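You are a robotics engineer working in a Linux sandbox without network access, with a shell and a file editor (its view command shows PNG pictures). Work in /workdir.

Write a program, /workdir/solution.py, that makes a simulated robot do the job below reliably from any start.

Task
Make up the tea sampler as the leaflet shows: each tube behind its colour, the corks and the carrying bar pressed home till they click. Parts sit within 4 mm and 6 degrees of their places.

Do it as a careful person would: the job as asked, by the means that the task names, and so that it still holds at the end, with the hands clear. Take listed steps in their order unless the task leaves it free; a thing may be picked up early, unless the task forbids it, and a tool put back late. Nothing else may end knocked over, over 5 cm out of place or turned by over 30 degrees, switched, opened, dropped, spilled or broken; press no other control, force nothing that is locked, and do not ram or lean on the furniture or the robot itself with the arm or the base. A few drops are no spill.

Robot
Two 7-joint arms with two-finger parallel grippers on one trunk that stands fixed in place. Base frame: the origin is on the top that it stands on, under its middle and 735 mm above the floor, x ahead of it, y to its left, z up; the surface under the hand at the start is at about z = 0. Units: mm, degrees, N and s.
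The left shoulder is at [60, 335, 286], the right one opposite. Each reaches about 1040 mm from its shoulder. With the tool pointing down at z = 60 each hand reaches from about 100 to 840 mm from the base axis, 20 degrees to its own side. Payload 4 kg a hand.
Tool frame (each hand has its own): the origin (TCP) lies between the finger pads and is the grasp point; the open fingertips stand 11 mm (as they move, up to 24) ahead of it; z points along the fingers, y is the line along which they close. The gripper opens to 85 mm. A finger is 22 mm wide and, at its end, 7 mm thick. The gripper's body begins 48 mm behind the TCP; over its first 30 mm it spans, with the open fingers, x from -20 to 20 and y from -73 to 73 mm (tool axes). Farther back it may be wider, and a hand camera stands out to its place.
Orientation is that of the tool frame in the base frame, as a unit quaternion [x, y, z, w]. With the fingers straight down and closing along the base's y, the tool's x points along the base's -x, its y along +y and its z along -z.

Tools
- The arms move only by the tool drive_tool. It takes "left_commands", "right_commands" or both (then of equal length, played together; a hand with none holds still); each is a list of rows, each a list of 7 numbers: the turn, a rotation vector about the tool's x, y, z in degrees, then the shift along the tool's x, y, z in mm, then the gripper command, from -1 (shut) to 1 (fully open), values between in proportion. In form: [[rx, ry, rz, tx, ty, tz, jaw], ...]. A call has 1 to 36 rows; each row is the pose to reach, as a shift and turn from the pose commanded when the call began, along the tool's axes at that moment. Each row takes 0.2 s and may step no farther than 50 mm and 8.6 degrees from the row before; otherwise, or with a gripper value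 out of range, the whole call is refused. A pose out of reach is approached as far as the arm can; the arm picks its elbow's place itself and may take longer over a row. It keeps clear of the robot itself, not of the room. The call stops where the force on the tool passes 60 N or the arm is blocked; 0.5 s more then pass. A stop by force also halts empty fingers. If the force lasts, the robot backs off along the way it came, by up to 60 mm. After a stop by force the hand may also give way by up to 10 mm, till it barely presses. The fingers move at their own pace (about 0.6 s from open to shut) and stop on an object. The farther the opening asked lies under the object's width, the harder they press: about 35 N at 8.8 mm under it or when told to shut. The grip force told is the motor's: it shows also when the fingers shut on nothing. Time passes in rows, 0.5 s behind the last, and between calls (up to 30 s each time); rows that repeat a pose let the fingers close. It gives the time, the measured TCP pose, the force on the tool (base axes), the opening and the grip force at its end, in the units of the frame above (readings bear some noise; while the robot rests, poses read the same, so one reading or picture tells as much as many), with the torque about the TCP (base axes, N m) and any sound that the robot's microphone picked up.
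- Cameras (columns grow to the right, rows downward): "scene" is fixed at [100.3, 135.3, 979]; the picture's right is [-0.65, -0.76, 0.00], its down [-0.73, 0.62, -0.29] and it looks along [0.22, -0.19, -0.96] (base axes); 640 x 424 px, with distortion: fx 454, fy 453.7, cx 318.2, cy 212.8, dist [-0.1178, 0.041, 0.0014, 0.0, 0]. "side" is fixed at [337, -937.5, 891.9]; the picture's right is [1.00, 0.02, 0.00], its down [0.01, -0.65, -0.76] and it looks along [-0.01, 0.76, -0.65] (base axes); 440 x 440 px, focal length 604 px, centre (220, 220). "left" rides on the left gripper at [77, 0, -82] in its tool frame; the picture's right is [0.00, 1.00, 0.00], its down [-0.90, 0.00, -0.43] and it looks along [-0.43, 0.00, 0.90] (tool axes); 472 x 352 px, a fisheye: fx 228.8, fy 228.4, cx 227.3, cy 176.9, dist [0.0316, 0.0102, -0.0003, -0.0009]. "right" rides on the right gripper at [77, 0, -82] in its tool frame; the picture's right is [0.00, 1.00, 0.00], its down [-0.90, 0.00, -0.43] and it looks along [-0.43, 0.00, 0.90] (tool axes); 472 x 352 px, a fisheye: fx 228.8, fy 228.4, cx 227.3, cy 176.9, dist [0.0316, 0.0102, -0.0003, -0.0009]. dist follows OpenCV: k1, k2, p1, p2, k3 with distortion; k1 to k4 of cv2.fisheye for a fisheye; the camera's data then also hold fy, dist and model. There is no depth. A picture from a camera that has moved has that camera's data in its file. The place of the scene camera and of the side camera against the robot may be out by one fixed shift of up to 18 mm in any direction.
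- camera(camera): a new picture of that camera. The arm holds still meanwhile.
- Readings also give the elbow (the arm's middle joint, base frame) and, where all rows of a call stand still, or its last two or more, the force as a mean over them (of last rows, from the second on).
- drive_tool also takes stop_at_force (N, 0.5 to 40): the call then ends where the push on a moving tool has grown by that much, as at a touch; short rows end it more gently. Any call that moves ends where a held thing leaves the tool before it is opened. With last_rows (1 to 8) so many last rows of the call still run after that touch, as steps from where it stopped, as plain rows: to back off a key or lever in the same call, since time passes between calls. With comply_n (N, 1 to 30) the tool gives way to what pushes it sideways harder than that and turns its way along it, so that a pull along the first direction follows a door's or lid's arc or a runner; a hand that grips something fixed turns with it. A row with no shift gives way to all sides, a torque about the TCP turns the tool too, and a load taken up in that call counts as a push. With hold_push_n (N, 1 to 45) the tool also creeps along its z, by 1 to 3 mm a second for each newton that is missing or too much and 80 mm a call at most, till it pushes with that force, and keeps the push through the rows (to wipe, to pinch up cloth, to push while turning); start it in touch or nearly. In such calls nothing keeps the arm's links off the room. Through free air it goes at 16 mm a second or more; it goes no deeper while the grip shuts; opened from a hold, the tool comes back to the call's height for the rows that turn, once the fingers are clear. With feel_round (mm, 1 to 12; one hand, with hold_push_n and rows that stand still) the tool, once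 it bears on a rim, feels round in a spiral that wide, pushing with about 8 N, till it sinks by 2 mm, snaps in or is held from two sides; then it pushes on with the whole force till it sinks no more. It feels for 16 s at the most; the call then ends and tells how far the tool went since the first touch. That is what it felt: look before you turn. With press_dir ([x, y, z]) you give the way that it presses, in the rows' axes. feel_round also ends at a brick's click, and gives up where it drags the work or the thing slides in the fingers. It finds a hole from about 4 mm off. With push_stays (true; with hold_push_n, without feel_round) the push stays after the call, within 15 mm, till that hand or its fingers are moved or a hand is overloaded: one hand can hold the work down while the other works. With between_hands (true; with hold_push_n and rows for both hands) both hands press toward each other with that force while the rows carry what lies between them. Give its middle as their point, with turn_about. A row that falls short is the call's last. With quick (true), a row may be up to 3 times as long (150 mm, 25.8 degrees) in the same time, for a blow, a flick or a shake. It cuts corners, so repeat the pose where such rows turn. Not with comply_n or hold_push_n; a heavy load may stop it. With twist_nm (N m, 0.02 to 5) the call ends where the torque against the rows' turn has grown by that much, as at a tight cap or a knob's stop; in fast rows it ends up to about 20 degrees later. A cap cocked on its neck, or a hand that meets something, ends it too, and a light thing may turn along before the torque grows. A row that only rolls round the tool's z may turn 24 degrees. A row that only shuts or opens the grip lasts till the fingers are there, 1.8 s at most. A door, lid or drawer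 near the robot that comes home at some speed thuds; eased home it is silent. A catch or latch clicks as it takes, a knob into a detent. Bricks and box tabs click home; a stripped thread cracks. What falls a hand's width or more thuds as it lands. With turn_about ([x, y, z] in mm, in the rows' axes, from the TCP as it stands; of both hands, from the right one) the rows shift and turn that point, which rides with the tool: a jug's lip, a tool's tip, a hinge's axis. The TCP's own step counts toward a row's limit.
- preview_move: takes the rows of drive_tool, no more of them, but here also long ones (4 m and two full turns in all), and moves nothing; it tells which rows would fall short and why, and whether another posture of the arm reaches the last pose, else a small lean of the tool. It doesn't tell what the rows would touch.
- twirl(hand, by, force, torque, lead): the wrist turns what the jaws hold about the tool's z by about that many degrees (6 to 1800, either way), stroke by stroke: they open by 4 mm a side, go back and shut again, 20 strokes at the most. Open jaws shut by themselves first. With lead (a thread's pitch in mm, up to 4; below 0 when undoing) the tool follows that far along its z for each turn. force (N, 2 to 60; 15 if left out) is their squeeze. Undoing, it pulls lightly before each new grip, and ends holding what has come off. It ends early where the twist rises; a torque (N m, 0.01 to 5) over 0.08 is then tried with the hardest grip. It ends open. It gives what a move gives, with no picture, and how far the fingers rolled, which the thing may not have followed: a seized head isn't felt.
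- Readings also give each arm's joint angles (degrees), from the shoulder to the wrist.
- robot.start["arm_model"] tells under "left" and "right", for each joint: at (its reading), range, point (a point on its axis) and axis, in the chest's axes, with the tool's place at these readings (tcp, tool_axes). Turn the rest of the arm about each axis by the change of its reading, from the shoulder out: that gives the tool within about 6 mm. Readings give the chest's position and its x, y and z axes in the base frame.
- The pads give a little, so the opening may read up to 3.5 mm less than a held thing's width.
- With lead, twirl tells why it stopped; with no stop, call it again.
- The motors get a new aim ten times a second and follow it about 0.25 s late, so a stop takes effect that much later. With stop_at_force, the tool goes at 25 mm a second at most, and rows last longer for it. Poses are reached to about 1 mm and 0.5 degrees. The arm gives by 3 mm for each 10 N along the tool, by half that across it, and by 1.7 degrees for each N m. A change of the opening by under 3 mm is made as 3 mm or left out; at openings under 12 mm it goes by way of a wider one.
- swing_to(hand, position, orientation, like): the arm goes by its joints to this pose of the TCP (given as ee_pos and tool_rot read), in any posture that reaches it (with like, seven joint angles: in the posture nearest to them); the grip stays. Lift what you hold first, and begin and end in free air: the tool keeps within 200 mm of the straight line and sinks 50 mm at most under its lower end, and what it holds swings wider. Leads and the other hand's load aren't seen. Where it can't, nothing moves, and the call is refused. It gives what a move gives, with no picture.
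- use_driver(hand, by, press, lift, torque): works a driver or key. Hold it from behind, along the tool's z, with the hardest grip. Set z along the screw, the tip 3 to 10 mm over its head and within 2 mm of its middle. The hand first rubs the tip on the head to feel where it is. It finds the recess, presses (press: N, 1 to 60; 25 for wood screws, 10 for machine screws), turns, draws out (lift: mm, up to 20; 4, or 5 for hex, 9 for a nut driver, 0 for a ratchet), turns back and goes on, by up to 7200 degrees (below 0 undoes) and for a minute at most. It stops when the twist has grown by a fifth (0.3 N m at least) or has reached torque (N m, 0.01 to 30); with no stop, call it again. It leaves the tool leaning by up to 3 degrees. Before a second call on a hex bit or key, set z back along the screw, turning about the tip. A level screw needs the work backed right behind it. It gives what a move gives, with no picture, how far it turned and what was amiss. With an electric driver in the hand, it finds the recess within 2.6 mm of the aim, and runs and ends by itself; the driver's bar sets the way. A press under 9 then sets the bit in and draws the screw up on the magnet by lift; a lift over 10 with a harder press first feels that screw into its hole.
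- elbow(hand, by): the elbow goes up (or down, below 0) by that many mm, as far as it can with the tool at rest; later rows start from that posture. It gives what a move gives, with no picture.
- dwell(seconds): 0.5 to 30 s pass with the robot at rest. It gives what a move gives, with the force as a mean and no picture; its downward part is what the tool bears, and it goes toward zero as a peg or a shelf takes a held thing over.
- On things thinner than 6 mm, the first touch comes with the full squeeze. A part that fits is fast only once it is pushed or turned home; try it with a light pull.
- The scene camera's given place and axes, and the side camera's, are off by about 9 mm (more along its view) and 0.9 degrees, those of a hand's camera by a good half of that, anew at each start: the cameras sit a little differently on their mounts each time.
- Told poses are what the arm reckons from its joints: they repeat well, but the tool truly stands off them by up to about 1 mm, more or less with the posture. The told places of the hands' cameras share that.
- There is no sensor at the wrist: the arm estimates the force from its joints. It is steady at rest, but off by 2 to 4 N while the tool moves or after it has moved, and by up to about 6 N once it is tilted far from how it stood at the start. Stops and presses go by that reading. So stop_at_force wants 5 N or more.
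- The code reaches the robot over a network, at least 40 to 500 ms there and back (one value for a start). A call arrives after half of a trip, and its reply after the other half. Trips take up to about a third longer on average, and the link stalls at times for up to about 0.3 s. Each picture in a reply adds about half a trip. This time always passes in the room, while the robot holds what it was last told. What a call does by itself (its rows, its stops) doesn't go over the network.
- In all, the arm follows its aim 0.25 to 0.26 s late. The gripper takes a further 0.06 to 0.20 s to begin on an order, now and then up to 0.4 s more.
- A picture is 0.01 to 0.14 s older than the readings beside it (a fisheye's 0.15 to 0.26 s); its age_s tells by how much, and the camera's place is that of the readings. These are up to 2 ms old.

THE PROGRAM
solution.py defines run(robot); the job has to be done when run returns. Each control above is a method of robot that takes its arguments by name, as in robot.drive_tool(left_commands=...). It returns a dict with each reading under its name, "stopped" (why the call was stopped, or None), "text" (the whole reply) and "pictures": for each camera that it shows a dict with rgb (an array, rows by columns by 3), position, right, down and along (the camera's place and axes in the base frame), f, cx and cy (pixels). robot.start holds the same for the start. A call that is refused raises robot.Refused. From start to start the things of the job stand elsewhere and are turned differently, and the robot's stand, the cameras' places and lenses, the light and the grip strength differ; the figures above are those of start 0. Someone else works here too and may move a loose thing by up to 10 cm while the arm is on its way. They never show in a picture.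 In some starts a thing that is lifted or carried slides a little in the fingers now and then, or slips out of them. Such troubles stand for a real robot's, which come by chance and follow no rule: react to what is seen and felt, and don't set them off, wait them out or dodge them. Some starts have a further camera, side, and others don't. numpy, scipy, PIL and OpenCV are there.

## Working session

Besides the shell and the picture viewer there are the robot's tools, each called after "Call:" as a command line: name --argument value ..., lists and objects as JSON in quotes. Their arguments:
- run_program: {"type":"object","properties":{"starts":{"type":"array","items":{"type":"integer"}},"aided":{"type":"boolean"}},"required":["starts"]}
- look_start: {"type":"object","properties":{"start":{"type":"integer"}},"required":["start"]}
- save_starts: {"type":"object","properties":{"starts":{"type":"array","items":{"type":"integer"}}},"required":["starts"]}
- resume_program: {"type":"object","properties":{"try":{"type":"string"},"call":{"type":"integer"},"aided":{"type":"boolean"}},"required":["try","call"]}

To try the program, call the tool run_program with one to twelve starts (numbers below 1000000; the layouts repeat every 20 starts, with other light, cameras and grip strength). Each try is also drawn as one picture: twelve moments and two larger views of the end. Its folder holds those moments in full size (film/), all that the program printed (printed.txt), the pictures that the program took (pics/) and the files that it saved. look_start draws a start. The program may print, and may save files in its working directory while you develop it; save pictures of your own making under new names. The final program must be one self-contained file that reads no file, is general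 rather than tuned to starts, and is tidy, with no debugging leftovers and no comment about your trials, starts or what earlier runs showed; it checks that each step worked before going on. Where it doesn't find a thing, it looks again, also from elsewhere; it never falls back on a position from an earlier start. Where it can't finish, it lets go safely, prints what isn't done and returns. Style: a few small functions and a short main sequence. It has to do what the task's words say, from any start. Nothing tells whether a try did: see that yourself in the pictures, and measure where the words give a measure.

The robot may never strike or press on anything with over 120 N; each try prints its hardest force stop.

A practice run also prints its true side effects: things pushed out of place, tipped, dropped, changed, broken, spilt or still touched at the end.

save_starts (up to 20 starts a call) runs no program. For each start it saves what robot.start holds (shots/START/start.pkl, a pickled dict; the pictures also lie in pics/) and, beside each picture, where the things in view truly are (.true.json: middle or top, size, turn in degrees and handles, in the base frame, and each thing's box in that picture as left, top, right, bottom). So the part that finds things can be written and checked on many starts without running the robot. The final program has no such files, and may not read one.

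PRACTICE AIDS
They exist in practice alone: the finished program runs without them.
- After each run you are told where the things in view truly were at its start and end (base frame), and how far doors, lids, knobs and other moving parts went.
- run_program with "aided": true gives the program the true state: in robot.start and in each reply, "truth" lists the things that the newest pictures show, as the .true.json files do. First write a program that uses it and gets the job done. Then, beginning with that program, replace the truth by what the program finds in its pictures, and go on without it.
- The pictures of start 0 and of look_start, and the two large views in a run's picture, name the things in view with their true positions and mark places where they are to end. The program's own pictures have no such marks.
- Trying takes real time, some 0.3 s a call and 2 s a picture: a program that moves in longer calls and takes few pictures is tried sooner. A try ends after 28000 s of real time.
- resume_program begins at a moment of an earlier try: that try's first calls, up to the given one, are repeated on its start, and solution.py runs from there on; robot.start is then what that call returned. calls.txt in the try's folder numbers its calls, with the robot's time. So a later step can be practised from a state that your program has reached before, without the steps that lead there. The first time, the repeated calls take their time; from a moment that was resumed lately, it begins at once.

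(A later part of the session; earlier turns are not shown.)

Call:
run_program --starts '[142,143,144,145,146,147,148,149,150,151,152,153]' --aided false

```text
start 142: the program ran to its end; ended at 606 s after 385 calls; force stops 0; side effects: none; picture: runs/044_start142/film.png
truly, at the start (base frame, mm): hole plate middle [289.0, -1.0, 21.0], turned 91.0 degrees; green tea tube middle [291.0, 196.0, 57.0], turned -90.0 degrees; yellow tea tube middle [291.0, 316.0, 57.0], turned -90.0 degrees; red tea tube middle [391.0, 226.0, 57.0], turned -90.0 degrees; blue tea tube middle [291.0, 256.0, 57.0], turned -90.0 degrees; white tea tube middle [391.0, 286.0, 57.0], turned -90.0 degrees; cork middle [301.0, -204.0, 22.0], turned -90.0 degrees; cork middle [301.0, -264.0, 22.0], turned -90.0 degrees; cork middle [295.0, -309.0, 22.0], turned 176.0 degrees; cork middle [381.0, -234.0, 22.0], turned -90.0 degrees; cork middle [381.0, -294.0, 22.0], turned -90.0 degrees; carrying bar middle [241.0, -4.0, 26.0], turned -90.0 degrees; sampler leaflet middle [617.0, -142.0, 133.0], turned -90.0 degrees; sampler rack middle [413.0, -4.0, 79.0], turned -90.0 degrees; sampler work board middle [351.0, -4.0, 16.0], turned -90.0 degrees
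truly, at the end (base frame, mm): hole plate middle [421.0, -2.0, 71.0], turned 90.0 degrees; green tea tube middle [421.0, 83.0, 75.0], turned -89.0 degrees; yellow tea tube middle [421.0, 41.0, 75.0], turned -90.0 degrees; red tea tube middle [422.0, -3.0, 75.0], turned -90.0 degrees; blue tea tube middle [422.0, -45.0, 75.0], turned -90.0 degrees; white tea tube middle [422.0, -89.0, 75.0], turned -90.0 degrees; cork middle [422.0, -3.0, 123.0], turned -90.0 degrees; cork middle [422.0, -89.0, 123.0], turned -90.0 degrees; cork middle [421.0, 41.0, 123.0], turned 161.0 degrees; cork middle [422.0, -45.0, 123.0], turned -90.0 degrees; cork middle [421.0, 83.0, 123.0], turned -90.0 degrees; carrying bar middle [421.0, -3.0, 147.0], turned -90.0 degrees; sampler leaflet middle [617.0, -142.0, 133.0], turned -90.0 degrees; sampler work board middle [351.0, -4.0, 16.0], turned -90.0 degrees; sampler rack middle [414.0, -3.0, 79.0], turned -90.0 degrees
All parts are in their places.

start 143: the program ran to its end; ended at 691 s after 409 calls; force stops 0; side effects: none; picture: runs/044_start143/film.png
truly, at the start (base frame, mm): hole plate middle [308.0, 21.0, 21.0], turned -98.0 degrees; green tea tube middle [291.0, 196.0, 57.0], turned -90.0 degrees; yellow tea tube middle [291.0, 316.0, 57.0], turned -90.0 degrees; red tea tube middle [391.0, 226.0, 57.0], turned -90.0 degrees; blue tea tube middle [291.0, 256.0, 57.0], turned -90.0 degrees; white tea tube middle [391.0, 286.0, 57.0], turned -90.0 degrees; cork middle [319.0, -193.0, 22.0], turned -76.0 degrees; cork middle [315.0, -255.0, 22.0], turned 52.0 degrees; cork middle [301.0, -324.0, 22.0], turned -90.0 degrees; cork middle [381.0, -234.0, 22.0], turned -90.0 degrees; cork middle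 [381.0, -294.0, 22.0], turned -90.0 degrees; carrying bar middle [241.0, -4.0, 26.0], turned -90.0 degrees; sampler leaflet middle [620.0, -163.0, 133.0], turned -89.0 degrees; sampler rack middle [413.0, -4.0, 79.0], turned -90.0 degrees; sampler work board middle [351.0, -4.0, 16.0], turned -90.0 degrees
truly, at the end (base frame, mm): hole plate middle [422.0, -3.0, 71.0], turned -90.0 degrees; green tea tube middle [422.0, 82.0, 75.0], turned -90.0 degrees; yellow tea tube middle [422.0, 40.0, 75.0], turned -98.0 degrees; red tea tube middle [421.0, -4.0, 75.0], turned -90.0 degrees; blue tea tube middle [422.0, -47.0, 75.0], turned -78.0 degrees; white tea tube middle [421.0, -90.0, 75.0], turned -82.0 degrees; cork middle [422.0, -47.0, 123.0], turned -76.0 degrees; cork middle [421.0, -4.0, 123.0], turned 52.0 degrees; cork middle [422.0, 82.0, 123.0], turned -90.0 degrees; cork middle [421.0, -90.0, 123.0], turned -89.0 degrees; cork middle [422.0, 40.0, 123.0], turned -84.0 degrees; carrying bar middle [421.0, -4.0, 147.0], turned -90.0 degrees; sampler leaflet middle [620.0, -163.0, 133.0], turned -89.0 degrees; sampler work board middle [351.0, -4.0, 16.0], turned -90.0 degrees; sampler rack middle [414.0, -4.0, 79.0], turned -90.0 degrees
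cork: the fingers missed it
cork: it slipped from the fingers
All parts are in their places.

start 144: the program ran to its end; ended at 615 s after 372 calls; force stops 0; side effects: none; picture: runs/044_start144/film.png
truly, at the start (base frame, mm): hole plate middle [311.0, -4.0, 21.0], turned -90.0 degrees; green tea tube middle [291.0, 196.0, 57.0], turned -90.0 degrees; yellow tea tube middle [291.0, 316.0, 57.0], turned -90.0 degrees; red tea tube middle [391.0, 226.0, 57.0], turned -90.0 degrees; blue tea tube middle [291.0, 256.0, 57.0], turned -90.0 degrees; white tea tube middle [391.0, 286.0, 57.0], turned -90.0 degrees; cork middle [305.0, -213.0, 22.0], turned 85.0 degrees; cork middle [301.0, -264.0, 22.0], turned -90.0 degrees; cork middle [301.0, -324.0, 22.0], turned -90.0 degrees; cork middle [376.0, -223.0, 22.0], turned 115.0 degrees; cork middle [381.0, -294.0, 22.0], turned -90.0 degrees; carrying bar middle [241.0, -4.0, 26.0], turned -90.0 degrees; sampler leaflet middle [615.0, -144.0, 133.0], turned -90.0 degrees; sampler rack middle [413.0, -4.0, 79.0], turned -90.0 degrees; sampler work board middle [351.0, -4.0, 16.0], turned -90.0 degrees
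truly, at the end (base frame, mm): hole plate middle [422.0, -4.0, 71.0], turned -90.0 degrees; green tea tube middle [422.0, 82.0, 75.0], turned -90.0 degrees; yellow tea tube middle [422.0, 38.0, 75.0], turned -90.0 degrees; red tea tube middle [422.0, -5.0, 75.0], turned -90.0 degrees; blue tea tube middle [422.0, -47.0, 75.0], turned -90.0 degrees; white tea tube middle [422.0, -90.0, 75.0], turned -90.0 degrees; cork middle [422.0, -90.0, 123.0], turned 85.0 degrees; cork middle [422.0, -5.0, 123.0], turned -90.0 degrees; cork middle [422.0, 82.0, 123.0], turned -105.0 degrees; cork middle [422.0, -47.0, 123.0], turned 115.0 degrees; cork middle [422.0, 38.0, 123.0], turned -90.0 degrees; carrying bar middle [421.0, -4.0, 147.0], turned -90.0 degrees; sampler leaflet middle [615.0, -144.0, 133.0], turned -90.0 degrees; sampler work board middle [351.0, -4.0, 16.0], turned -90.0 degrees; sampler rack middle [414.0, -4.0, 79.0], turned -90.0 degrees
All parts are in their places.

start 145: the program ran to its end; ended at 600 s after 363 calls; force stops 0; side effects: none; picture: runs/044_start145/film.png
truly, at the start (base frame, mm): hole plate middle [330.0, 9.0, 18.0], turned -89.0 degrees; green tea tube middle [291.0, 246.0, 57.0], turned -90.0 degrees; yellow tea tube middle [291.0, 366.0, 57.0], turned -90.0 degrees; red tea tube middle [391.0, 276.0, 57.0], turned -90.0 degrees; blue tea tube middle [291.0, 306.0, 57.0], turned -90.0 degrees; white tea tube middle [391.0, 336.0, 57.0], turned -90.0 degrees; cork middle [292.0, -160.0, 22.0], turned 127.0 degrees; cork middle [301.0, -214.0, 22.0], turned -90.0 degrees; cork middle [283.0, -269.0, 22.0], turned 51.0 degrees; cork middle [381.0, -184.0, 22.0], turned -90.0 degrees; cork middle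 [381.0, -244.0, 22.0], turned -90.0 degrees; carrying bar middle [241.0, 46.0, 26.0], turned -90.0 degrees; sampler leaflet middle [623.0, -84.0, 133.0], turned -89.0 degrees; sampler rack middle [414.0, 46.0, 79.0], turned -90.0 degrees; sampler work board middle [351.0, 46.0, 16.0], turned -90.0 degrees
truly, at the end (base frame, mm): hole plate middle [421.0, 47.0, 71.0], turned -90.0 degrees; green tea tube middle [421.0, 132.0, 75.0], turned -89.0 degrees; yellow tea tube middle [420.0, 89.0, 75.0], turned -102.0 degrees; red tea tube middle [421.0, 46.0, 75.0], turned -97.0 degrees; blue tea tube middle [421.0, 3.0, 75.0], turned -90.0 degrees; white tea tube middle [422.0, -40.0, 75.0], turned -90.0 degrees; cork middle [422.0, -40.0, 123.0], turned 128.0 degrees; cork middle [421.0, 46.0, 123.0], turned -90.0 degrees; cork middle [421.0, 132.0, 123.0], turned 22.0 degrees; cork middle [421.0, 3.0, 123.0], turned -90.0 degrees; cork middle [420.0, 89.0, 123.0], turned -89.0 degrees; carrying bar middle [421.0, 46.0, 147.0], turned -90.0 degrees; sampler leaflet middle [623.0, -84.0, 133.0], turned -89.0 degrees; sampler work board middle [351.0, 46.0, 16.0], turned -90.0 degrees; sampler rack middle [414.0, 46.0, 79.0], turned -90.0 degrees
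hole plate: it slipped from the fingers
All parts are in their places.

start 146: the program ran to its end; ended at 720 s after 370 calls; force stops 0; side effects: none; picture: runs/044_start146/film.png
truly, at the start (base frame, mm): hole plate middle [311.0, -54.0, 21.0], turned -90.0 degrees; green tea tube middle [291.0, 146.0, 57.0], turned -90.0 degrees; yellow tea tube middle [291.0, 266.0, 57.0], turned -90.0 degrees; red tea tube middle [391.0, 176.0, 57.0], turned -90.0 degrees; blue tea tube middle [291.0, 206.0, 57.0], turned -90.0 degrees; white tea tube middle [391.0, 236.0, 57.0], turned -90.0 degrees; cork middle [301.0, -254.0, 22.0], turned -90.0 degrees; cork middle [316.0, -316.0, 22.0], turned -94.0 degrees; cork middle [301.0, -374.0, 22.0], turned -90.0 degrees; cork middle [378.0, -295.0, 22.0], turned 24.0 degrees; cork middle [381.0, -344.0, 22.0], turned -90.0 degrees; carrying bar middle [241.0, -54.0, 26.0], turned -90.0 degrees; sampler rack middle [414.0, -54.0, 79.0], turned -90.0 degrees; sampler work board middle [351.0, -54.0, 16.0], turned -90.0 degrees; sampler leaflet middle [622.0, -205.0, 133.0], turned -91.0 degrees
truly, at the end (base frame, mm): hole plate middle [422.0, -53.0, 71.0], turned -90.0 degrees; green tea tube middle [421.0, 32.0, 75.0], turned -90.0 degrees; yellow tea tube middle [422.0, -10.0, 75.0], turned -90.0 degrees; red tea tube middle [421.0, -53.0, 75.0], turned -90.0 degrees; blue tea tube middle [422.0, -96.0, 75.0], turned -90.0 degrees; white tea tube middle [421.0, -139.0, 75.0], turned -90.0 degrees; cork middle [422.0, -96.0, 123.0], turned -90.0 degrees; cork middle [422.0, -10.0, 123.0], turned -12.0 degrees; cork middle [421.0, 32.0, 123.0], turned -89.0 degrees; cork middle [421.0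, -139.0, 123.0], turned 25.0 degrees; cork middle [421.0, -53.0, 123.0], turned -90.0 degrees; carrying bar middle [421.0, -54.0, 147.0], turned -90.0 degrees; sampler leaflet middle [622.0, -205.0, 133.0], turned -91.0 degrees; sampler work board middle [351.0, -54.0, 16.0], turned -90.0 degrees; sampler rack middle [414.0, -54.0, 79.0], turned -90.0 degrees
cork: it slipped from the fingers
All parts are in their places.

start 147: the program ran to its end; ended at 647 s after 350 calls; force stops 0; side effects: none; picture: runs/044_start147/film.png
truly, at the start (base frame, mm): hole plate middle [311.0, -4.0, 21.0], turned -90.0 degrees; green tea tube middle [291.0, 196.0, 57.0], turned -90.0 degrees; yellow tea tube middle [291.0, 316.0, 57.0], turned -90.0 degrees; red tea tube middle [391.0, 226.0, 57.0], turned -90.0 degrees; blue tea tube middle [291.0, 256.0, 57.0], turned -90.0 degrees; white tea tube middle [391.0, 286.0, 57.0], turned -90.0 degrees; cork middle [303.0, -187.0, 22.0], turned -71.0 degrees; cork middle [320.0, -257.0, 22.0], turned -145.0 degrees; cork middle [301.0, -324.0, 22.0], turned -90.0 degrees; cork middle [381.0, -234.0, 22.0], turned -90.0 degrees; cork middle [381.0, -294.0, 22.0], turned -90.0 degrees; carrying bar middle [241.0, -4.0, 26.0], turned -90.0 degrees; sampler rack middle [413.0, -4.0, 79.0], turned -90.0 degrees; sampler work board middle [351.0, -4.0, 16.0], turned -90.0 degrees; sampler leaflet middle [616.0, -124.0, 133.0], turned -90.0 degrees
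truly, at the end (base frame, mm): hole plate middle [422.0, -3.0, 71.0], turned -90.0 degrees; green tea tube middle [421.0, 82.0, 75.0], turned -90.0 degrees; yellow tea tube middle [421.0, 39.0, 75.0], turned -90.0 degrees; red tea tube middle [422.0, -4.0, 75.0], turned -90.0 degrees; blue tea tube middle [421.0, -46.0, 75.0], turned -90.0 degrees; white tea tube middle [421.0, -90.0, 75.0], turned -90.0 degrees; cork middle [421.0, -90.0, 123.0], turned -71.0 degrees; cork middle [421.0, -46.0, 123.0], turned -145.0 degrees; cork middle [421.0, 39.0, 123.0], turned -90.0 degrees; cork middle [421.0, 82.0, 123.0], turned -99.0 degrees; cork middle [422.0, -4.0, 123.0], turned -90.0 degrees; carrying bar middle [421.0, -4.0, 147.0], turned -90.0 degrees; sampler leaflet middle [616.0, -124.0, 133.0], turned -90.0 degrees; sampler work board middle [351.0, -4.0, 16.0], turned -90.0 degrees; sampler rack middle [414.0, -4.0, 79.0], turned -90.0 degrees
All parts are in their places.

start 148: the program ran to its end; ended at 609 s after 351 calls; force stops 0; side effects: none; picture: runs/044_start148/film.png
truly, at the start (base frame, mm): hole plate middle [261.0, 63.0, 21.0], turned 99.0 degrees; green tea tube middle [241.0, 246.0, 57.0], turned -90.0 degrees; yellow tea tube middle [241.0, 366.0, 57.0], turned -90.0 degrees; red tea tube middle [341.0, 276.0, 57.0], turned -90.0 degrees; blue tea tube middle [241.0, 306.0, 57.0], turned -90.0 degrees; white tea tube middle [341.0, 336.0, 57.0], turned -90.0 degrees; cork middle [251.0, -154.0, 22.0], turned -90.0 degrees; cork middle [251.0, -214.0, 22.0], turned -90.0 degrees; cork middle [251.0, -274.0, 22.0], turned -90.0 degrees; cork middle [331.0, -184.0, 22.0], turned -90.0 degrees; cork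 middle [331.0, -244.0, 22.0], turned -90.0 degrees; carrying bar middle [191.0, 46.0, 26.0], turned -90.0 degrees; sampler leaflet middle [567.0, -100.0, 133.0], turned -91.0 degrees; sampler rack middle [363.0, 46.0, 79.0], turned -90.0 degrees; sampler work board middle [301.0, 46.0, 16.0], turned -90.0 degrees
truly, at the end (base frame, mm): hole plate middle [372.0, 47.0, 71.0], turned 90.0 degrees; green tea tube middle [372.0, 132.0, 75.0], turned -90.0 degrees; yellow tea tube middle [372.0, 89.0, 75.0], turned -90.0 degrees; red tea tube middle [372.0, 46.0, 75.0], turned -90.0 degrees; blue tea tube middle [372.0, 3.0, 75.0], turned -90.0 degrees; white tea tube middle [371.0, -40.0, 75.0], turned -90.0 degrees; cork middle [372.0, 3.0, 123.0], turned -90.0 degrees; cork middle [372.0, 46.0, 123.0], turned -135.0 degrees; cork middle [372.0, 132.0, 123.0], turned -135.0 degrees; cork middle [371.0, -40.0, 123.0], turned -90.0 degrees; cork middle [372.0, 89.0, 123.0], turned -90.0 degrees; carrying bar middle [371.0, 46.0, 147.0], turned -90.0 degrees; sampler leaflet middle [567.0, -100.0, 133.0], turned -91.0 degrees; sampler work board middle [301.0, 46.0, 16.0], turned -90.0 degrees; sampler rack middle [364.0, 46.0, 79.0], turned -90.0 degrees
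All parts are in their places.

start 149: the program ran to its end; ended at 549 s after 343 calls; force stops 0; side effects: none; picture: runs/044_start149/film.png
truly, at the start (base frame, mm): hole plate middle [261.0, 46.0, 21.0], turned -90.0 degrees; green tea tube middle [241.0, 246.0, 57.0], turned -90.0 degrees; yellow tea tube middle [241.0, 366.0, 57.0], turned -90.0 degrees; red tea tube middle [341.0, 276.0, 57.0], turned -90.0 degrees; blue tea tube middle [241.0, 306.0, 57.0], turned -90.0 degrees; white tea tube middle [341.0, 336.0, 57.0], turned -90.0 degrees; cork middle [251.0, -154.0, 22.0], turned -90.0 degrees; cork middle [259.0, -214.0, 22.0], turned -33.0 degrees; cork middle [251.0, -274.0, 22.0], turned -90.0 degrees; cork middle [331.0, -184.0, 22.0], turned -90.0 degrees; cork middle [341.0, -235.0, 22.0], turned -87.0 degrees; carrying bar middle [191.0, 46.0, 26.0], turned -90.0 degrees; sampler leaflet middle [566.0, -74.0, 133.0], turned -90.0 degrees; sampler rack middle [364.0, 46.0, 79.0], turned -90.0 degrees; sampler work board middle [301.0, 46.0, 16.0], turned -90.0 degrees
truly, at the end (base frame, mm): hole plate middle [372.0, 47.0, 71.0], turned -90.0 degrees; green tea tube middle [371.0, 132.0, 75.0], turned -90.0 degrees; yellow tea tube middle [372.0, 89.0, 75.0], turned -90.0 degrees; red tea tube middle [371.0, 46.0, 75.0], turned -90.0 degrees; blue tea tube middle [372.0, 4.0, 75.0], turned -90.0 degrees; white tea tube middle [372.0, -40.0, 75.0], turned -90.0 degrees; cork middle [372.0, 4.0, 123.0], turned -90.0 degrees; cork middle [372.0, 89.0, 123.0], turned -79.0 degrees; cork middle [371.0, 132.0, 123.0], turned -135.0 degrees; cork middle [372.0, -40.0, 123.0], turned -90.0 degrees; cork middle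 [371.0, 46.0, 123.0], turned -87.0 degrees; carrying bar middle [371.0, 46.0, 147.0], turned -90.0 degrees; sampler leaflet middle [566.0, -74.0, 133.0], turned -90.0 degrees; sampler work board middle [301.0, 46.0, 16.0], turned -90.0 degrees; sampler rack middle [364.0, 46.0, 79.0], turned -90.0 degrees
All parts are in their places.

start 150: the program ran to its end; ended at 586 s after 345 calls; force stops 0; side effects: none; picture: runs/044_start150/film.png
truly, at the start (base frame, mm): hole plate middle [311.0, -104.0, 21.0], turned -90.0 degrees; green tea tube middle [291.0, 96.0, 57.0], turned -90.0 degrees; yellow tea tube middle [291.0, 216.0, 57.0], turned -90.0 degrees; red tea tube middle [391.0, 126.0, 57.0], turned -90.0 degrees; blue tea tube middle [291.0, 156.0, 57.0], turned -90.0 degrees; white tea tube middle [391.0, 186.0, 57.0], turned -90.0 degrees; cork middle [301.0, -304.0, 22.0], turned -90.0 degrees; cork middle [301.0, -364.0, 22.0], turned -90.0 degrees; cork middle [301.0, -424.0, 22.0], turned -90.0 degrees; cork middle [381.0, -334.0, 22.0], turned -90.0 degrees; cork middle [381.0, -394.0, 22.0], turned -90.0 degrees; carrying bar middle [241.0, -104.0, 26.0], turned -90.0 degrees; sampler rack middle [414.0, -104.0, 79.0], turned -90.0 degrees; sampler leaflet middle [626.0, -222.0, 133.0], turned -91.0 degrees; sampler work board middle [351.0, -104.0, 16.0], turned -90.0 degrees
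truly, at the end (base frame, mm): hole plate middle [422.0, -103.0, 71.0], turned -90.0 degrees; green tea tube middle [422.0, -17.0, 75.0], turned -90.0 degrees; yellow tea tube middle [421.0, -60.0, 75.0], turned -77.0 degrees; red tea tube middle [422.0, -103.0, 75.0], turned -90.0 degrees; blue tea tube middle [422.0, -147.0, 75.0], turned -90.0 degrees; white tea tube middle [422.0, -190.0, 75.0], turned -90.0 degrees; cork middle [422.0, -147.0, 123.0], turned -90.0 degrees; cork middle [421.0, -60.0, 123.0], turned -90.0 degrees; cork middle [422.0, -17.0, 123.0], turned -90.0 degrees; cork middle [422.0, -190.0, 123.0], turned -90.0 degrees; cork middle [422.0, -103.0, 123.0], turned -90.0 degrees; carrying bar middle [421.0, -104.0, 147.0], turned -90.0 degrees; sampler leaflet middle [626.0, -222.0, 133.0], turned -91.0 degrees; sampler work board middle [351.0, -104.0, 16.0], turned -90.0 degrees; sampler rack middle [414.0, -104.0, 79.0], turned -90.0 degrees
All parts are in their places.

start 151: the program ran to its end; ended at 567 s after 342 calls; force stops 0; side effects: none; picture: runs/044_start151/film.png
truly, at the start (base frame, mm): hole plate middle [263.0, 13.0, 21.0], turned -92.0 degrees; green tea tube middle [241.0, 196.0, 57.0], turned -90.0 degrees; yellow tea tube middle [241.0, 316.0, 57.0], turned -90.0 degrees; red tea tube middle [341.0, 226.0, 57.0], turned -90.0 degrees; blue tea tube middle [241.0, 256.0, 57.0], turned -90.0 degrees; white tea tube middle [341.0, 286.0, 57.0], turned -90.0 degrees; cork middle [236.0, -194.0, 22.0], turned -42.0 degrees; cork middle [251.0, -264.0, 22.0], turned -90.0 degrees; cork middle [251.0, -324.0, 22.0], turned -90.0 degrees; cork middle [331.0, -234.0, 22.0], turned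 -90.0 degrees; cork middle [331.0, -294.0, 22.0], turned -90.0 degrees; carrying bar middle [191.0, -4.0, 26.0], turned -90.0 degrees; sampler leaflet middle [574.0, -116.0, 133.0], turned -92.0 degrees; sampler rack middle [363.0, -4.0, 79.0], turned -90.0 degrees; sampler work board middle [301.0, -4.0, 16.0], turned -90.0 degrees
truly, at the end (base frame, mm): hole plate middle [371.0, -3.0, 71.0], turned -90.0 degrees; green tea tube middle [371.0, 82.0, 75.0], turned -90.0 degrees; yellow tea tube middle [371.0, 39.0, 75.0], turned -84.0 degrees; red tea tube middle [372.0, -3.0, 75.0], turned -90.0 degrees; blue tea tube middle [371.0, -47.0, 75.0], turned -90.0 degrees; white tea tube middle [371.0, -90.0, 75.0], turned -90.0 degrees; cork middle [371.0, -47.0, 123.0], turned -117.0 degrees; cork middle [372.0, -3.0, 123.0], turned -151.0 degrees; cork middle [371.0, 82.0, 123.0], turned -167.0 degrees; cork middle [371.0, -90.0, 123.0], turned -90.0 degrees; cork middle [371.0, 39.0, 123.0], turned -90.0 degrees; carrying bar middle [371.0, -4.0, 147.0], turned -90.0 degrees; sampler leaflet middle [574.0, -116.0, 133.0], turned -92.0 degrees; sampler work board middle [301.0, -4.0, 16.0], turned -90.0 degrees; sampler rack middle [364.0, -4.0, 79.0], turned -90.0 degrees
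All parts are in their places.

start 152: the program ran to its end; ended at 636 s after 362 calls; force stops 0; side effects: none; picture: runs/044_start152/film.png
truly, at the start (base frame, mm): hole plate middle [311.0, -4.0, 21.0], turned -90.0 degrees; green tea tube middle [291.0, 196.0, 57.0], turned -90.0 degrees; yellow tea tube middle [291.0, 316.0, 57.0], turned -90.0 degrees; red tea tube middle [391.0, 226.0, 57.0], turned -90.0 degrees; blue tea tube middle [291.0, 256.0, 57.0], turned -90.0 degrees; white tea tube middle [391.0, 286.0, 57.0], turned -90.0 degrees; cork middle [301.0, -204.0, 22.0], turned -90.0 degrees; cork middle [301.0, -264.0, 22.0], turned -90.0 degrees; cork middle [288.0, -308.0, 22.0], turned 1.0 degrees; cork middle [381.0, -234.0, 22.0], turned -90.0 degrees; cork middle [381.0, -294.0, 22.0], turned -90.0 degrees; carrying bar middle [241.0, -4.0, 26.0], turned -90.0 degrees; sampler rack middle [413.0, -4.0, 79.0], turned -90.0 degrees; sampler work board middle [351.0, -4.0, 16.0], turned -90.0 degrees; sampler leaflet middle [623.0, -101.0, 133.0], turned -89.0 degrees
truly, at the end (base frame, mm): hole plate middle [422.0, -3.0, 71.0], turned -90.0 degrees; green tea tube middle [421.0, 82.0, 75.0], turned -82.0 degrees; yellow tea tube middle [422.0, 39.0, 75.0], turned -90.0 degrees; red tea tube middle [422.0, -4.0, 75.0], turned -90.0 degrees; blue tea tube middle [422.0, -47.0, 75.0], turned -90.0 degrees; white tea tube middle [421.0, -90.0, 75.0], turned -90.0 degrees; cork middle [422.0, -47.0, 123.0], turned -90.0 degrees; cork middle [421.0, -90.0, 123.0], turned -90.0 degrees; cork middle [421.0, 82.0, 123.0], turned 83.0 degrees; cork middle [422.0, -4.0, 123.0], turned -89.0 degrees; cork middle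 [422.0, 39.0, 123.0], turned -90.0 degrees; carrying bar middle [421.0, -4.0, 147.0], turned -90.0 degrees; sampler leaflet middle [623.0, -101.0, 133.0], turned -89.0 degrees; sampler work board middle [351.0, -4.0, 16.0], turned -90.0 degrees; sampler rack middle [414.0, -4.0, 79.0], turned -90.0 degrees
cork: none is in sight
All parts are in their places.

start 153: the program ran to its end; ended at 562 s after 349 calls; force stops 0; side effects: none; picture: runs/044_start153/film.png
truly, at the start (base frame, mm): hole plate middle [311.0, -4.0, 21.0], turned -90.0 degrees; green tea tube middle [291.0, 196.0, 57.0], turned -90.0 degrees; yellow tea tube middle [291.0, 316.0, 57.0], turned -90.0 degrees; red tea tube middle [391.0, 226.0, 57.0], turned -90.0 degrees; blue tea tube middle [291.0, 256.0, 57.0], turned -90.0 degrees; white tea tube middle [391.0, 286.0, 57.0], turned -90.0 degrees; cork middle [301.0, -204.0, 22.0], turned -90.0 degrees; cork middle [301.0, -264.0, 22.0], turned -90.0 degrees; cork middle [282.0, -326.0, 22.0], turned 99.0 degrees; cork middle [381.0, -234.0, 22.0], turned -90.0 degrees; cork middle [365.0, -289.0, 22.0], turned -10.0 degrees; carrying bar middle [241.0, -4.0, 26.0], turned -90.0 degrees; sampler leaflet middle [627.0, -129.0, 133.0], turned -90.0 degrees; sampler rack middle [413.0, -4.0, 79.0], turned -90.0 degrees; sampler work board middle [351.0, -4.0, 16.0], turned -90.0 degrees
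truly, at the end (base frame, mm): hole plate middle [422.0, -3.0, 71.0], turned -90.0 degrees; green tea tube middle [422.0, 82.0, 75.0], turned -89.0 degrees; yellow tea tube middle [422.0, 40.0, 75.0], turned -90.0 degrees; red tea tube middle [422.0, -3.0, 75.0], turned -90.0 degrees; blue tea tube middle [422.0, -47.0, 75.0], turned -90.0 degrees; white tea tube middle [422.0, -89.0, 75.0], turned -90.0 degrees; cork middle [422.0, -89.0, 123.0], turned -90.0 degrees; cork middle [422.0, -3.0, 123.0], turned -90.0 degrees; cork middle [422.0, 82.0, 123.0], turned 54.0 degrees; cork middle [422.0, -47.0, 123.0], turned -90.0 degrees; cork middle [422.0, 40.0, 123.0], turned -10.0 degrees; carrying bar middle [421.0, -4.0, 147.0], turned -90.0 degrees; sampler leaflet middle [627.0, -129.0, 133.0], turned -90.0 degrees; sampler work board middle [351.0, -4.0, 16.0], turned -90.0 degrees; sampler rack middle [414.0, -4.0, 79.0], turned -90.0 degrees
All parts are in their places.
```

```bash
cd /workdir; python3 summ.py runs/044*
```

```text
044_start142 RIM tube [-0.06 -0.08 -1.48] |RIM tube [ 0.25 0.26 -0.79] |RIM cork [0.53 0.04 0.37] |RIM cork [ 0.96 -0.09 0.28] |RIM cork [-0.  0.24 0.7 ] 
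044_start143 SLID cork[-0.1, -0.0, -2.9, -0.0, 0.0, -0.0]|RIM cork [ 0.2  0.62 -0. ] |RIM cork [ 0.34 0.25 -0.27] |cork: the fingers missed it|#310 525.8 r line_up ['heard: thud', 'stopped in row 6 (right hand): the held thing left th|cork: it slipped from the fingers|is_in_place cork 43.0 False|SLID cork[0.2, -0.0, -3.0, 0.0, -0.0, 0.0]|RIM cork [-0.18 0.41 -0.26] 
044_start144 RIM cork [ 0.03 0.72 -0.11] |RIM cork [0.48 0.57 0.46] |RIM cork [-0.  0.27 0.49] 
044_start145 #36 58.8 r pick ['stopped in row 4 (right hand): the held thing left the tool; the com|hole plate: it slipped from the fingers|SLID hole plate[-0.1, 0.6, -5.6, -2.0, -0.0, 0.0]
044_start146 SLID tube[-0.2, -0.0, -2.8, 0.0, 0.0, -0.0]|#278 539.3 r pick ['stopped in row 4 (right hand): the held thing left the tool; the com|cork: it slipped from the fingers
044_start147 
044_start148 
044_start149 
044_start150 
044_start151 SLID tube[0.3, 0.0, -8.3, 0.0, -0.0, 0.0]|SLID cork[-0.0, 0.0, -4.4, -0.0, 0.0, 0.0]
044_start152 cork: none is in sight
044_start153 
```

View /workdir/runs/044_start143/film.png

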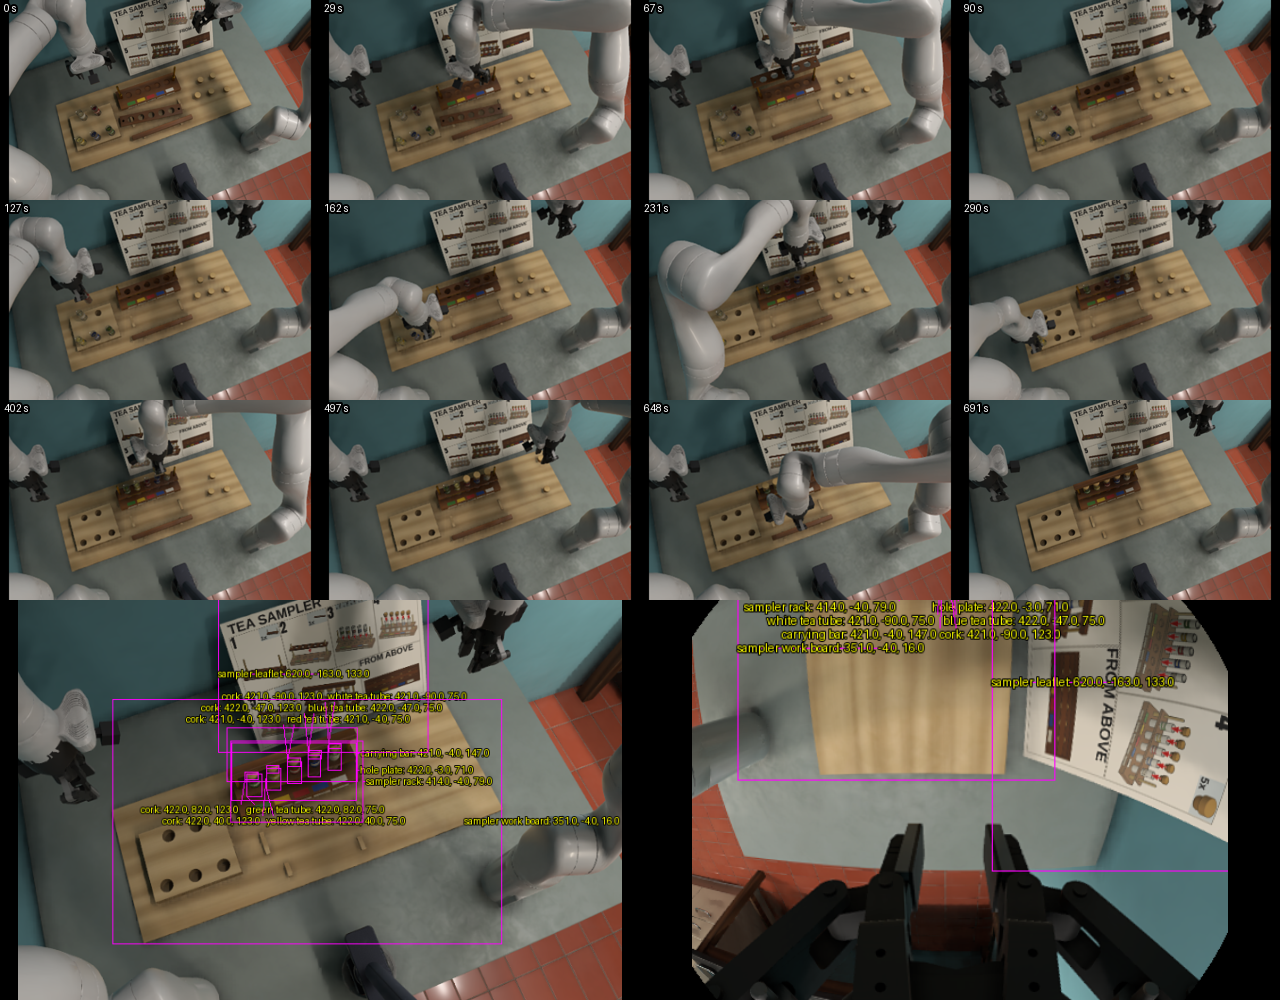

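```bash
cd /workdir; grep -n -B32 -A6 "none is in sight" runs/044_start152/log.txt | cut -c1-220; echo ------; grep -n -B14 -A3 "fingers missed" runs/044_start143/log.txt | cut -c1-220; echo; grep -n -B6 -A25 "slipped from" runs/044_start143/log.txt | cut -c1-220
```

```text
455-    see_held cork slid [-0.1   0.    0.12  0.    0.   -0.  ]
456-#284 494.1 r enter   [421.0, 38.5, 199.9] F [1.0, -0.5, 1.1] w 26.8 37.2 el [ 280 -218  627] j 28 36 -29 81 18 68 30 
457-       err [ 0.2  -0.34  0.3 ] [0.   0.   0.06]
458-#285 496.4 r enter  {'stop_at_force': 8} [420.7, 39.2, 166.7] F [0.6, 0.6, 0.3] w 26.8 36.9 el [ 289 -210  618] j 29 38 -28 84 20 63 29 
459-       err [-0.1   0.36  0.22] [0.   0.   0.06]
460-#286 500.9 r enter  {'stop_at_force': 5} [420.8, 39.1, 152.3] F [1.5, -0.7, 1.4] w 26.8 36.9 el [ 294 -206  613] j 29 39 -28 85 20 61 28 
461-       err [-0.    0.26 -0.18] [0.   0.   0.06]
462-    enter cork True off [-0.    0.26 -5.18] clicked False
463-#287 502.6 r insert  {'stop_at_force': 8} [421.8, 40.0, 147.1] F [0.6, 1.9, 4.0] w 26.8 36.1 el [ 296 -204  611] j 29 40 -28 85 20 60 28 ['stopped in row 5 (right hand): touch']
464-#288 504.5 r press  {'hold_push_n': 12} [422.2, 40.5, 146.6] F [-0.1, 0.7, 11.5] w 26.8 36.7 el [ 296 -204  611] j 29 40 -28 85 20 60 28 
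465-#289 506.4 r press  {'hold_push_n': 18} [422.0, 41.7, 145.5] F [-1.1, -0.1, 19.0] w 26.8 36.2 el [ 297 -204  610] j 29 40 -28 85 20 60 28 ['heard: snap']
466-    press True
467-#290 508.4 r let_go   [422.0, 41.6, 145.5] F [2.6, 0.8, 0.0] w 39.2 0.1 el [ 297 -204  610] j 29 40 -28 85 20 60 28 
468-#291 509.9 r is_in_place   [422.0, 40.3, 229.9] F [0.3, 0.9, 0.9] w 39.2 0.0 el [ 271 -222  634] j 28 35 -30 78 17 72 31 
469-#292 511.9 r is_in_place swing_to  [421.7, 40.2, 240.4] F [1.3, 0.5, 0.8] w 39.2 0.1 el [ 227 -190  646] j 41 31 -7 77 4 72 42 
470-#293 513.2 r is_in_place   [420.5, 39.0, 200.0] F [-0.4, 1.3, -0.3] w 39.2 0.1 el [ 236 -183  638] j 41 33 -7 81 4 66 41 
471-#294 PIC 067_r_is_in_place
472-    look_at_rack rack [420.69  -3.65  -0.09] share 0.99
473-    locate cork_outline [421.86  39.69 136.     0.     0.    -0.09] score 0.92 d [1.1  0.34 0.   0.   0.   0.  ] 
474-    is_in_place cork 43.0 True
475-#295 516.2 r find   [410.0, -268.6, 239.9] F [1.1, -0.3, 0.6] w 85.1 0.1 el [ 144 -348  698] j -8 12 -21 107 5 62 120 
476-#296 PIC 068_r_find
477-#297 518.7 r find   [410.2, -268.7, 239.5] F [1.0, 0.3, 0.6] w 85.1 0.1 el [ 144 -339  698] j -2 12 -15 107 3 62 76 
478-#298 PIC 069_r_find
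479-    search (287,-308):0.65 (383,-132):0.35 (443,-132):0.33 (305,-289):0.30 (477,-375):0.29 (333,-119):0.27 (417,-128):0.25 (501,-118):0.23 (371,-376):0.22 (228,-375):0.22 (500,-163):0.21 (245,-125):0.21
480-    choose_grip turn -60 tilt 5 reach 253
481-#299 521.0 r inspect   [283.7, -302.8, 200.0] F [0.6, 0.7, 1.2] w 39.6 0.1 el [  53 -334  707] j -13 -1 -14 130 -6 53 123 
482-#300 526.5 r inspect  {'stop_at_force': 12} [283.1, -302.7, 85.0] F [-0.2, 1.2, 1.8] w 39.6 0.0 el [ 187 -358  686] j -10 18 -13 142 -1 23 119 
483-#301 PIC 070_r_inspect
484-    locate cork_outline [ 284.1  -305.62   35.      0.      0.     -0.09] score 0.30 d [-3.14  2.82  0.    0.    0.    0.  ] 
485-    cork_posture lean 94 [ 283.9  -330.44 -150.09] score 0.27 
486-    choose_grip turn 75 tilt 10 reach 253
487:PRINT cork: none is in sight
488-#302 528.9 r find   [283.8, -302.9, 199.8] F [1.2, 0.8, 1.3] w 39.6 0.0 el [  53 -334  707] j -14 -1 -15 130 -6 54 123 
489-#303 530.4 r find   [381.0, -318.6, 260.0] F [-0.4, -0.6, 0.7] w 85.1 0.0 el [  99 -344  705] j -12 6 -16 110 2 65 131 
490-#304 PIC 071_r_find
491-#305 532.9 r find   [380.3, -318.3, 259.7] F [1.2, -0.1, -0.1] w 85.1 0.1 el [  97 -342  705] j -9 6 -12 110 2 64 86 
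492-#306 PIC 072_r_find
493-    search (342,-367):0.80 (476,-381):0.28 (500,-172):0.26 (387,-177):0.25 (499,-141):0.25 (443,-133):0.25 (477,-236):0.24 (500,-211):0.23 (370,-380):0.23 (339,-328):0.22 (500,-269):0.22 (476,-305):0.21
------
458-#283 PIC 064_r_find
459-#284 481.0 r find   [410.7, -268.9, 240.1] F [0.9, 0.2, 0.6] w 85.1 0.0 el [ 147 -355  697] j -12 13 -26 107 6 62 73 
460-#285 PIC 065_r_find
461-    search (381,-294):0.74 (300,-324):0.69 (383,-131):0.34 (317,-303):0.33 (430,-127):0.29 (468,-126):0.28 (473,-376):0.28 (333,-119):0.27 (479,-196):0.22 (247,-126):0.21 (376,-375):0.21 (373,-320):0.21
462-    choose_grip turn -90 tilt -0 reach 333
463-#286 482.6 r inspect   [380.6, -293.8, 200.1] F [1.5, 0.1, 0.8] w 40.6 0.1 el [ 138 -358  698] j -16 12 -25 117 6 53 77 
464-#287 488.1 r inspect  {'stop_at_force': 12} [380.6, -293.8, 85.1] F [0.0, -0.5, 0.7] w 40.6 0.0 el [ 238 -363  666] j -9 26 -19 126 17 30 67 
465-#288 PIC 066_r_inspect
466-    locate cork_outline [ 381.83 -295.33   35.      0.      0.     -0.12] score 0.58 d [ 1.32 -1.35  0.    0.    0.    0.  ] 
467-    cork_posture lean 0 [ 380.52 -295.07   -0.12] score 0.60 
468-#289 490.3 r pick  {'stop_at_force': 12} [381.5, -295.4, 71.3] F [1.2, -0.1, 1.8] w 40.6 0.0 el [ 252 -362  659] j -8 28 -18 127 18 28 66 
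469-#290 492.3 r pick  {'stop_at_force': 8} [381.5, -295.8, 44.9] F [0.2, -0.5, 0.3] w 40.6 0.1 el [ 278 -356  645] j -5 32 -15 128 21 22 63 
470-#291 493.8 r pick   [381.6, -295.8, 45.0] F [0.3, -0.6, 0.3] w 0.0 24.1 el [ 278 -356  645] j -5 32 -15 128 21 22 63 
471-#292 495.3 r pick   [381.6, -295.8, 45.0] F [0.2, -0.6, 0.2] w 40.0 0.1 el [ 278 -356  645] j -5 32 -15 128 21 22 63 
472:PRINT cork: the fingers missed it
473-#293 497.0 r find   [381.6, -295.1, 200.1] F [0.0, 0.4, 0.3] w 40.0 0.0 el [ 139 -360  698] j -17 12 -27 116 7 53 76 
474-#294 499.1 r find   [380.1, -319.1, 260.3] F [0.1, -0.1, -0.8] w 85.1 0.0 el [  98 -356  704] j -27 7 -32 110 4 64 128 
475-#295 PIC 067_r_find

491-#306 519.5 r pick  {'stop_at_force': 8} [446.1, -367.4, 44.7] F [1.1, -0.1, 1.1] w 40.0 0.0 el [ 297 -378  631] j -10 35 -6 117 7 28 14 
492-#307 520.8 r pick   [446.1, -367.4, 44.7] F [1.2, 0.0, 1.0] w 26.9 37.2 el [ 297 -378  631] j -10 35 -6 117 7 28 14 
493-#308 522.2 r pick   [446.2, -367.1, 75.1] F [1.7, -0.4, -0.1] w 26.9 36.9 el [ 272 -376  646] j -11 31 -7 116 6 34 15 
494-    pick cork held [-0.1  -0.   -9.7   0.16 -0.2  89.82]
495-#309 524.0 r line_up   [445.8, -367.4, 203.3] F [1.1, -1.1, -0.1] w 26.9 36.9 el [ 184 -363  686] j -13 18 -9 106 3 56 18 
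496-#310 525.8 r line_up   [433.0, -154.6, 203.0] F [1.1, -0.7, -0.1] w 0.0 30.2 el [ 217 -311  676] j 9 22 -22 101 10 59 20 ['heard: thud', 'stopped in row 6 (right hand): the held thing left the tool; the commanded pos
497:PRINT cork: it slipped from the fingers
498-#311 526.9 r is_in_place   [432.6, -154.5, 240.0] F [-0.2, -0.6, 0.1] w 0.0 29.4 el [ 200 -315  683] j 9 20 -22 97 8 65 21 
499-#312 527.8 r is_in_place swing_to  [432.7, -154.8, 239.8] F [-0.2, -0.6, 0.0] w 0.0 28.6 el [ 200 -315  682] j 9 20 -22 97 8 65 21 
500-#313 529.6 r is_in_place   [421.0, 39.6, 199.6] F [0.8, -1.4, 0.4] w 0.0 29.6 el [ 281 -216  625] j 29 37 -30 80 18 68 30 
501-#314 PIC 072_r_is_in_place
502-    look_at_rack rack [421.12  -3.55  -0.18] share 0.99
503-    locate cork_outline [419.82  41.62 136.     0.     0.    -0.18] score 0.02 d [-1.44  2.16  0.    0.    0.   -0.  ] 
504-#315 531.0 r is_in_place   [406.1, 59.3, 199.7] F [1.8, -0.7, 0.2] w 0.0 30.0 el [ 278 -203  623] j 32 37 -29 79 19 69 27 
505-#316 PIC 073_r_is_in_place
506-    look_at_rack rack [421.15  -3.96  -0.2 ] share 0.96
507-    locate cork_outline [420.98  36.94 136.     0.     0.    -0.2 ] score 0.08 d [-0.32 -2.1   0.    0.    0.    0.  ] 
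508-    is_in_place cork 43.0 False
509-#317 534.0 r find   [439.7, -219.8, 279.8] F [1.2, -0.1, -1.1] w 84.8 0.1 el [ 183 -374  686] j -16 19 -43 95 13 72 105 
510-#318 PIC 074_r_find
511-#319 536.3 r find   [440.0, -219.4, 280.1] F [1.0, -0.2, 0.1] w 84.8 0.0 el [ 177 -356  689] j -9 17 -34 95 10 72 64 
512-#320 PIC 075_r_find
513-    search (436,-205):0.86 (299,-325):0.65 (317,-306):0.50 (383,-121):0.34 (333,-116):0.31 (479,-374):0.29 (469,-126):0.29 (445,-167):0.28 (439,-106):0.26 (303,-140):0.21 (315,-374):0.21 (377,-374):0.20
514-#321 538.9 r find   [411.2, 46.4, 280.0] F [0.6, -0.2, 0.1] w 84.8 0.0 el [ 283 -236  630] j 24 36 -42 71 23 82 71 
515-#322 PIC 076_r_find
516-#323 541.2 r find   [410.9, 46.0, 280.2] F [0.9, -0.7, 1.6] w 84.8 0.0 el [ 262 -226  640] j 29 33 -33 71 18 80 30 
517-#324 PIC 077_r_find
518-    search (436,22):0.47 (442,81):0.42 (424,-18):0.40 (383,-122):0.37 (379,45):0.36 (385,-56):0.36 (423,-152):0.36 (398,153):0.34 (382,88):0.34 (443,52):0.32 (303,-77):0.32 (443,127):0.32
519-    choose_grip turn -45 tilt -0 reach 407
520-#325 543.9 r inspect   [436.3, -205.6, 200.0] F [0.8, 0.3, 1.4] w 40.0 0.1 el [ 227 -379  669] j -14 25 -44 104 20 59 97 
521-#326 549.4 r inspect  {'stop_at_force': 12} [436.3, -205.1, 84.7] F [2.3, -0.8, 1.3] w 40.0 0.1 el [ 301 -365  629] j -7 36 -36 113 31 41 87 
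522-#327 PIC 078_r_inspect
```

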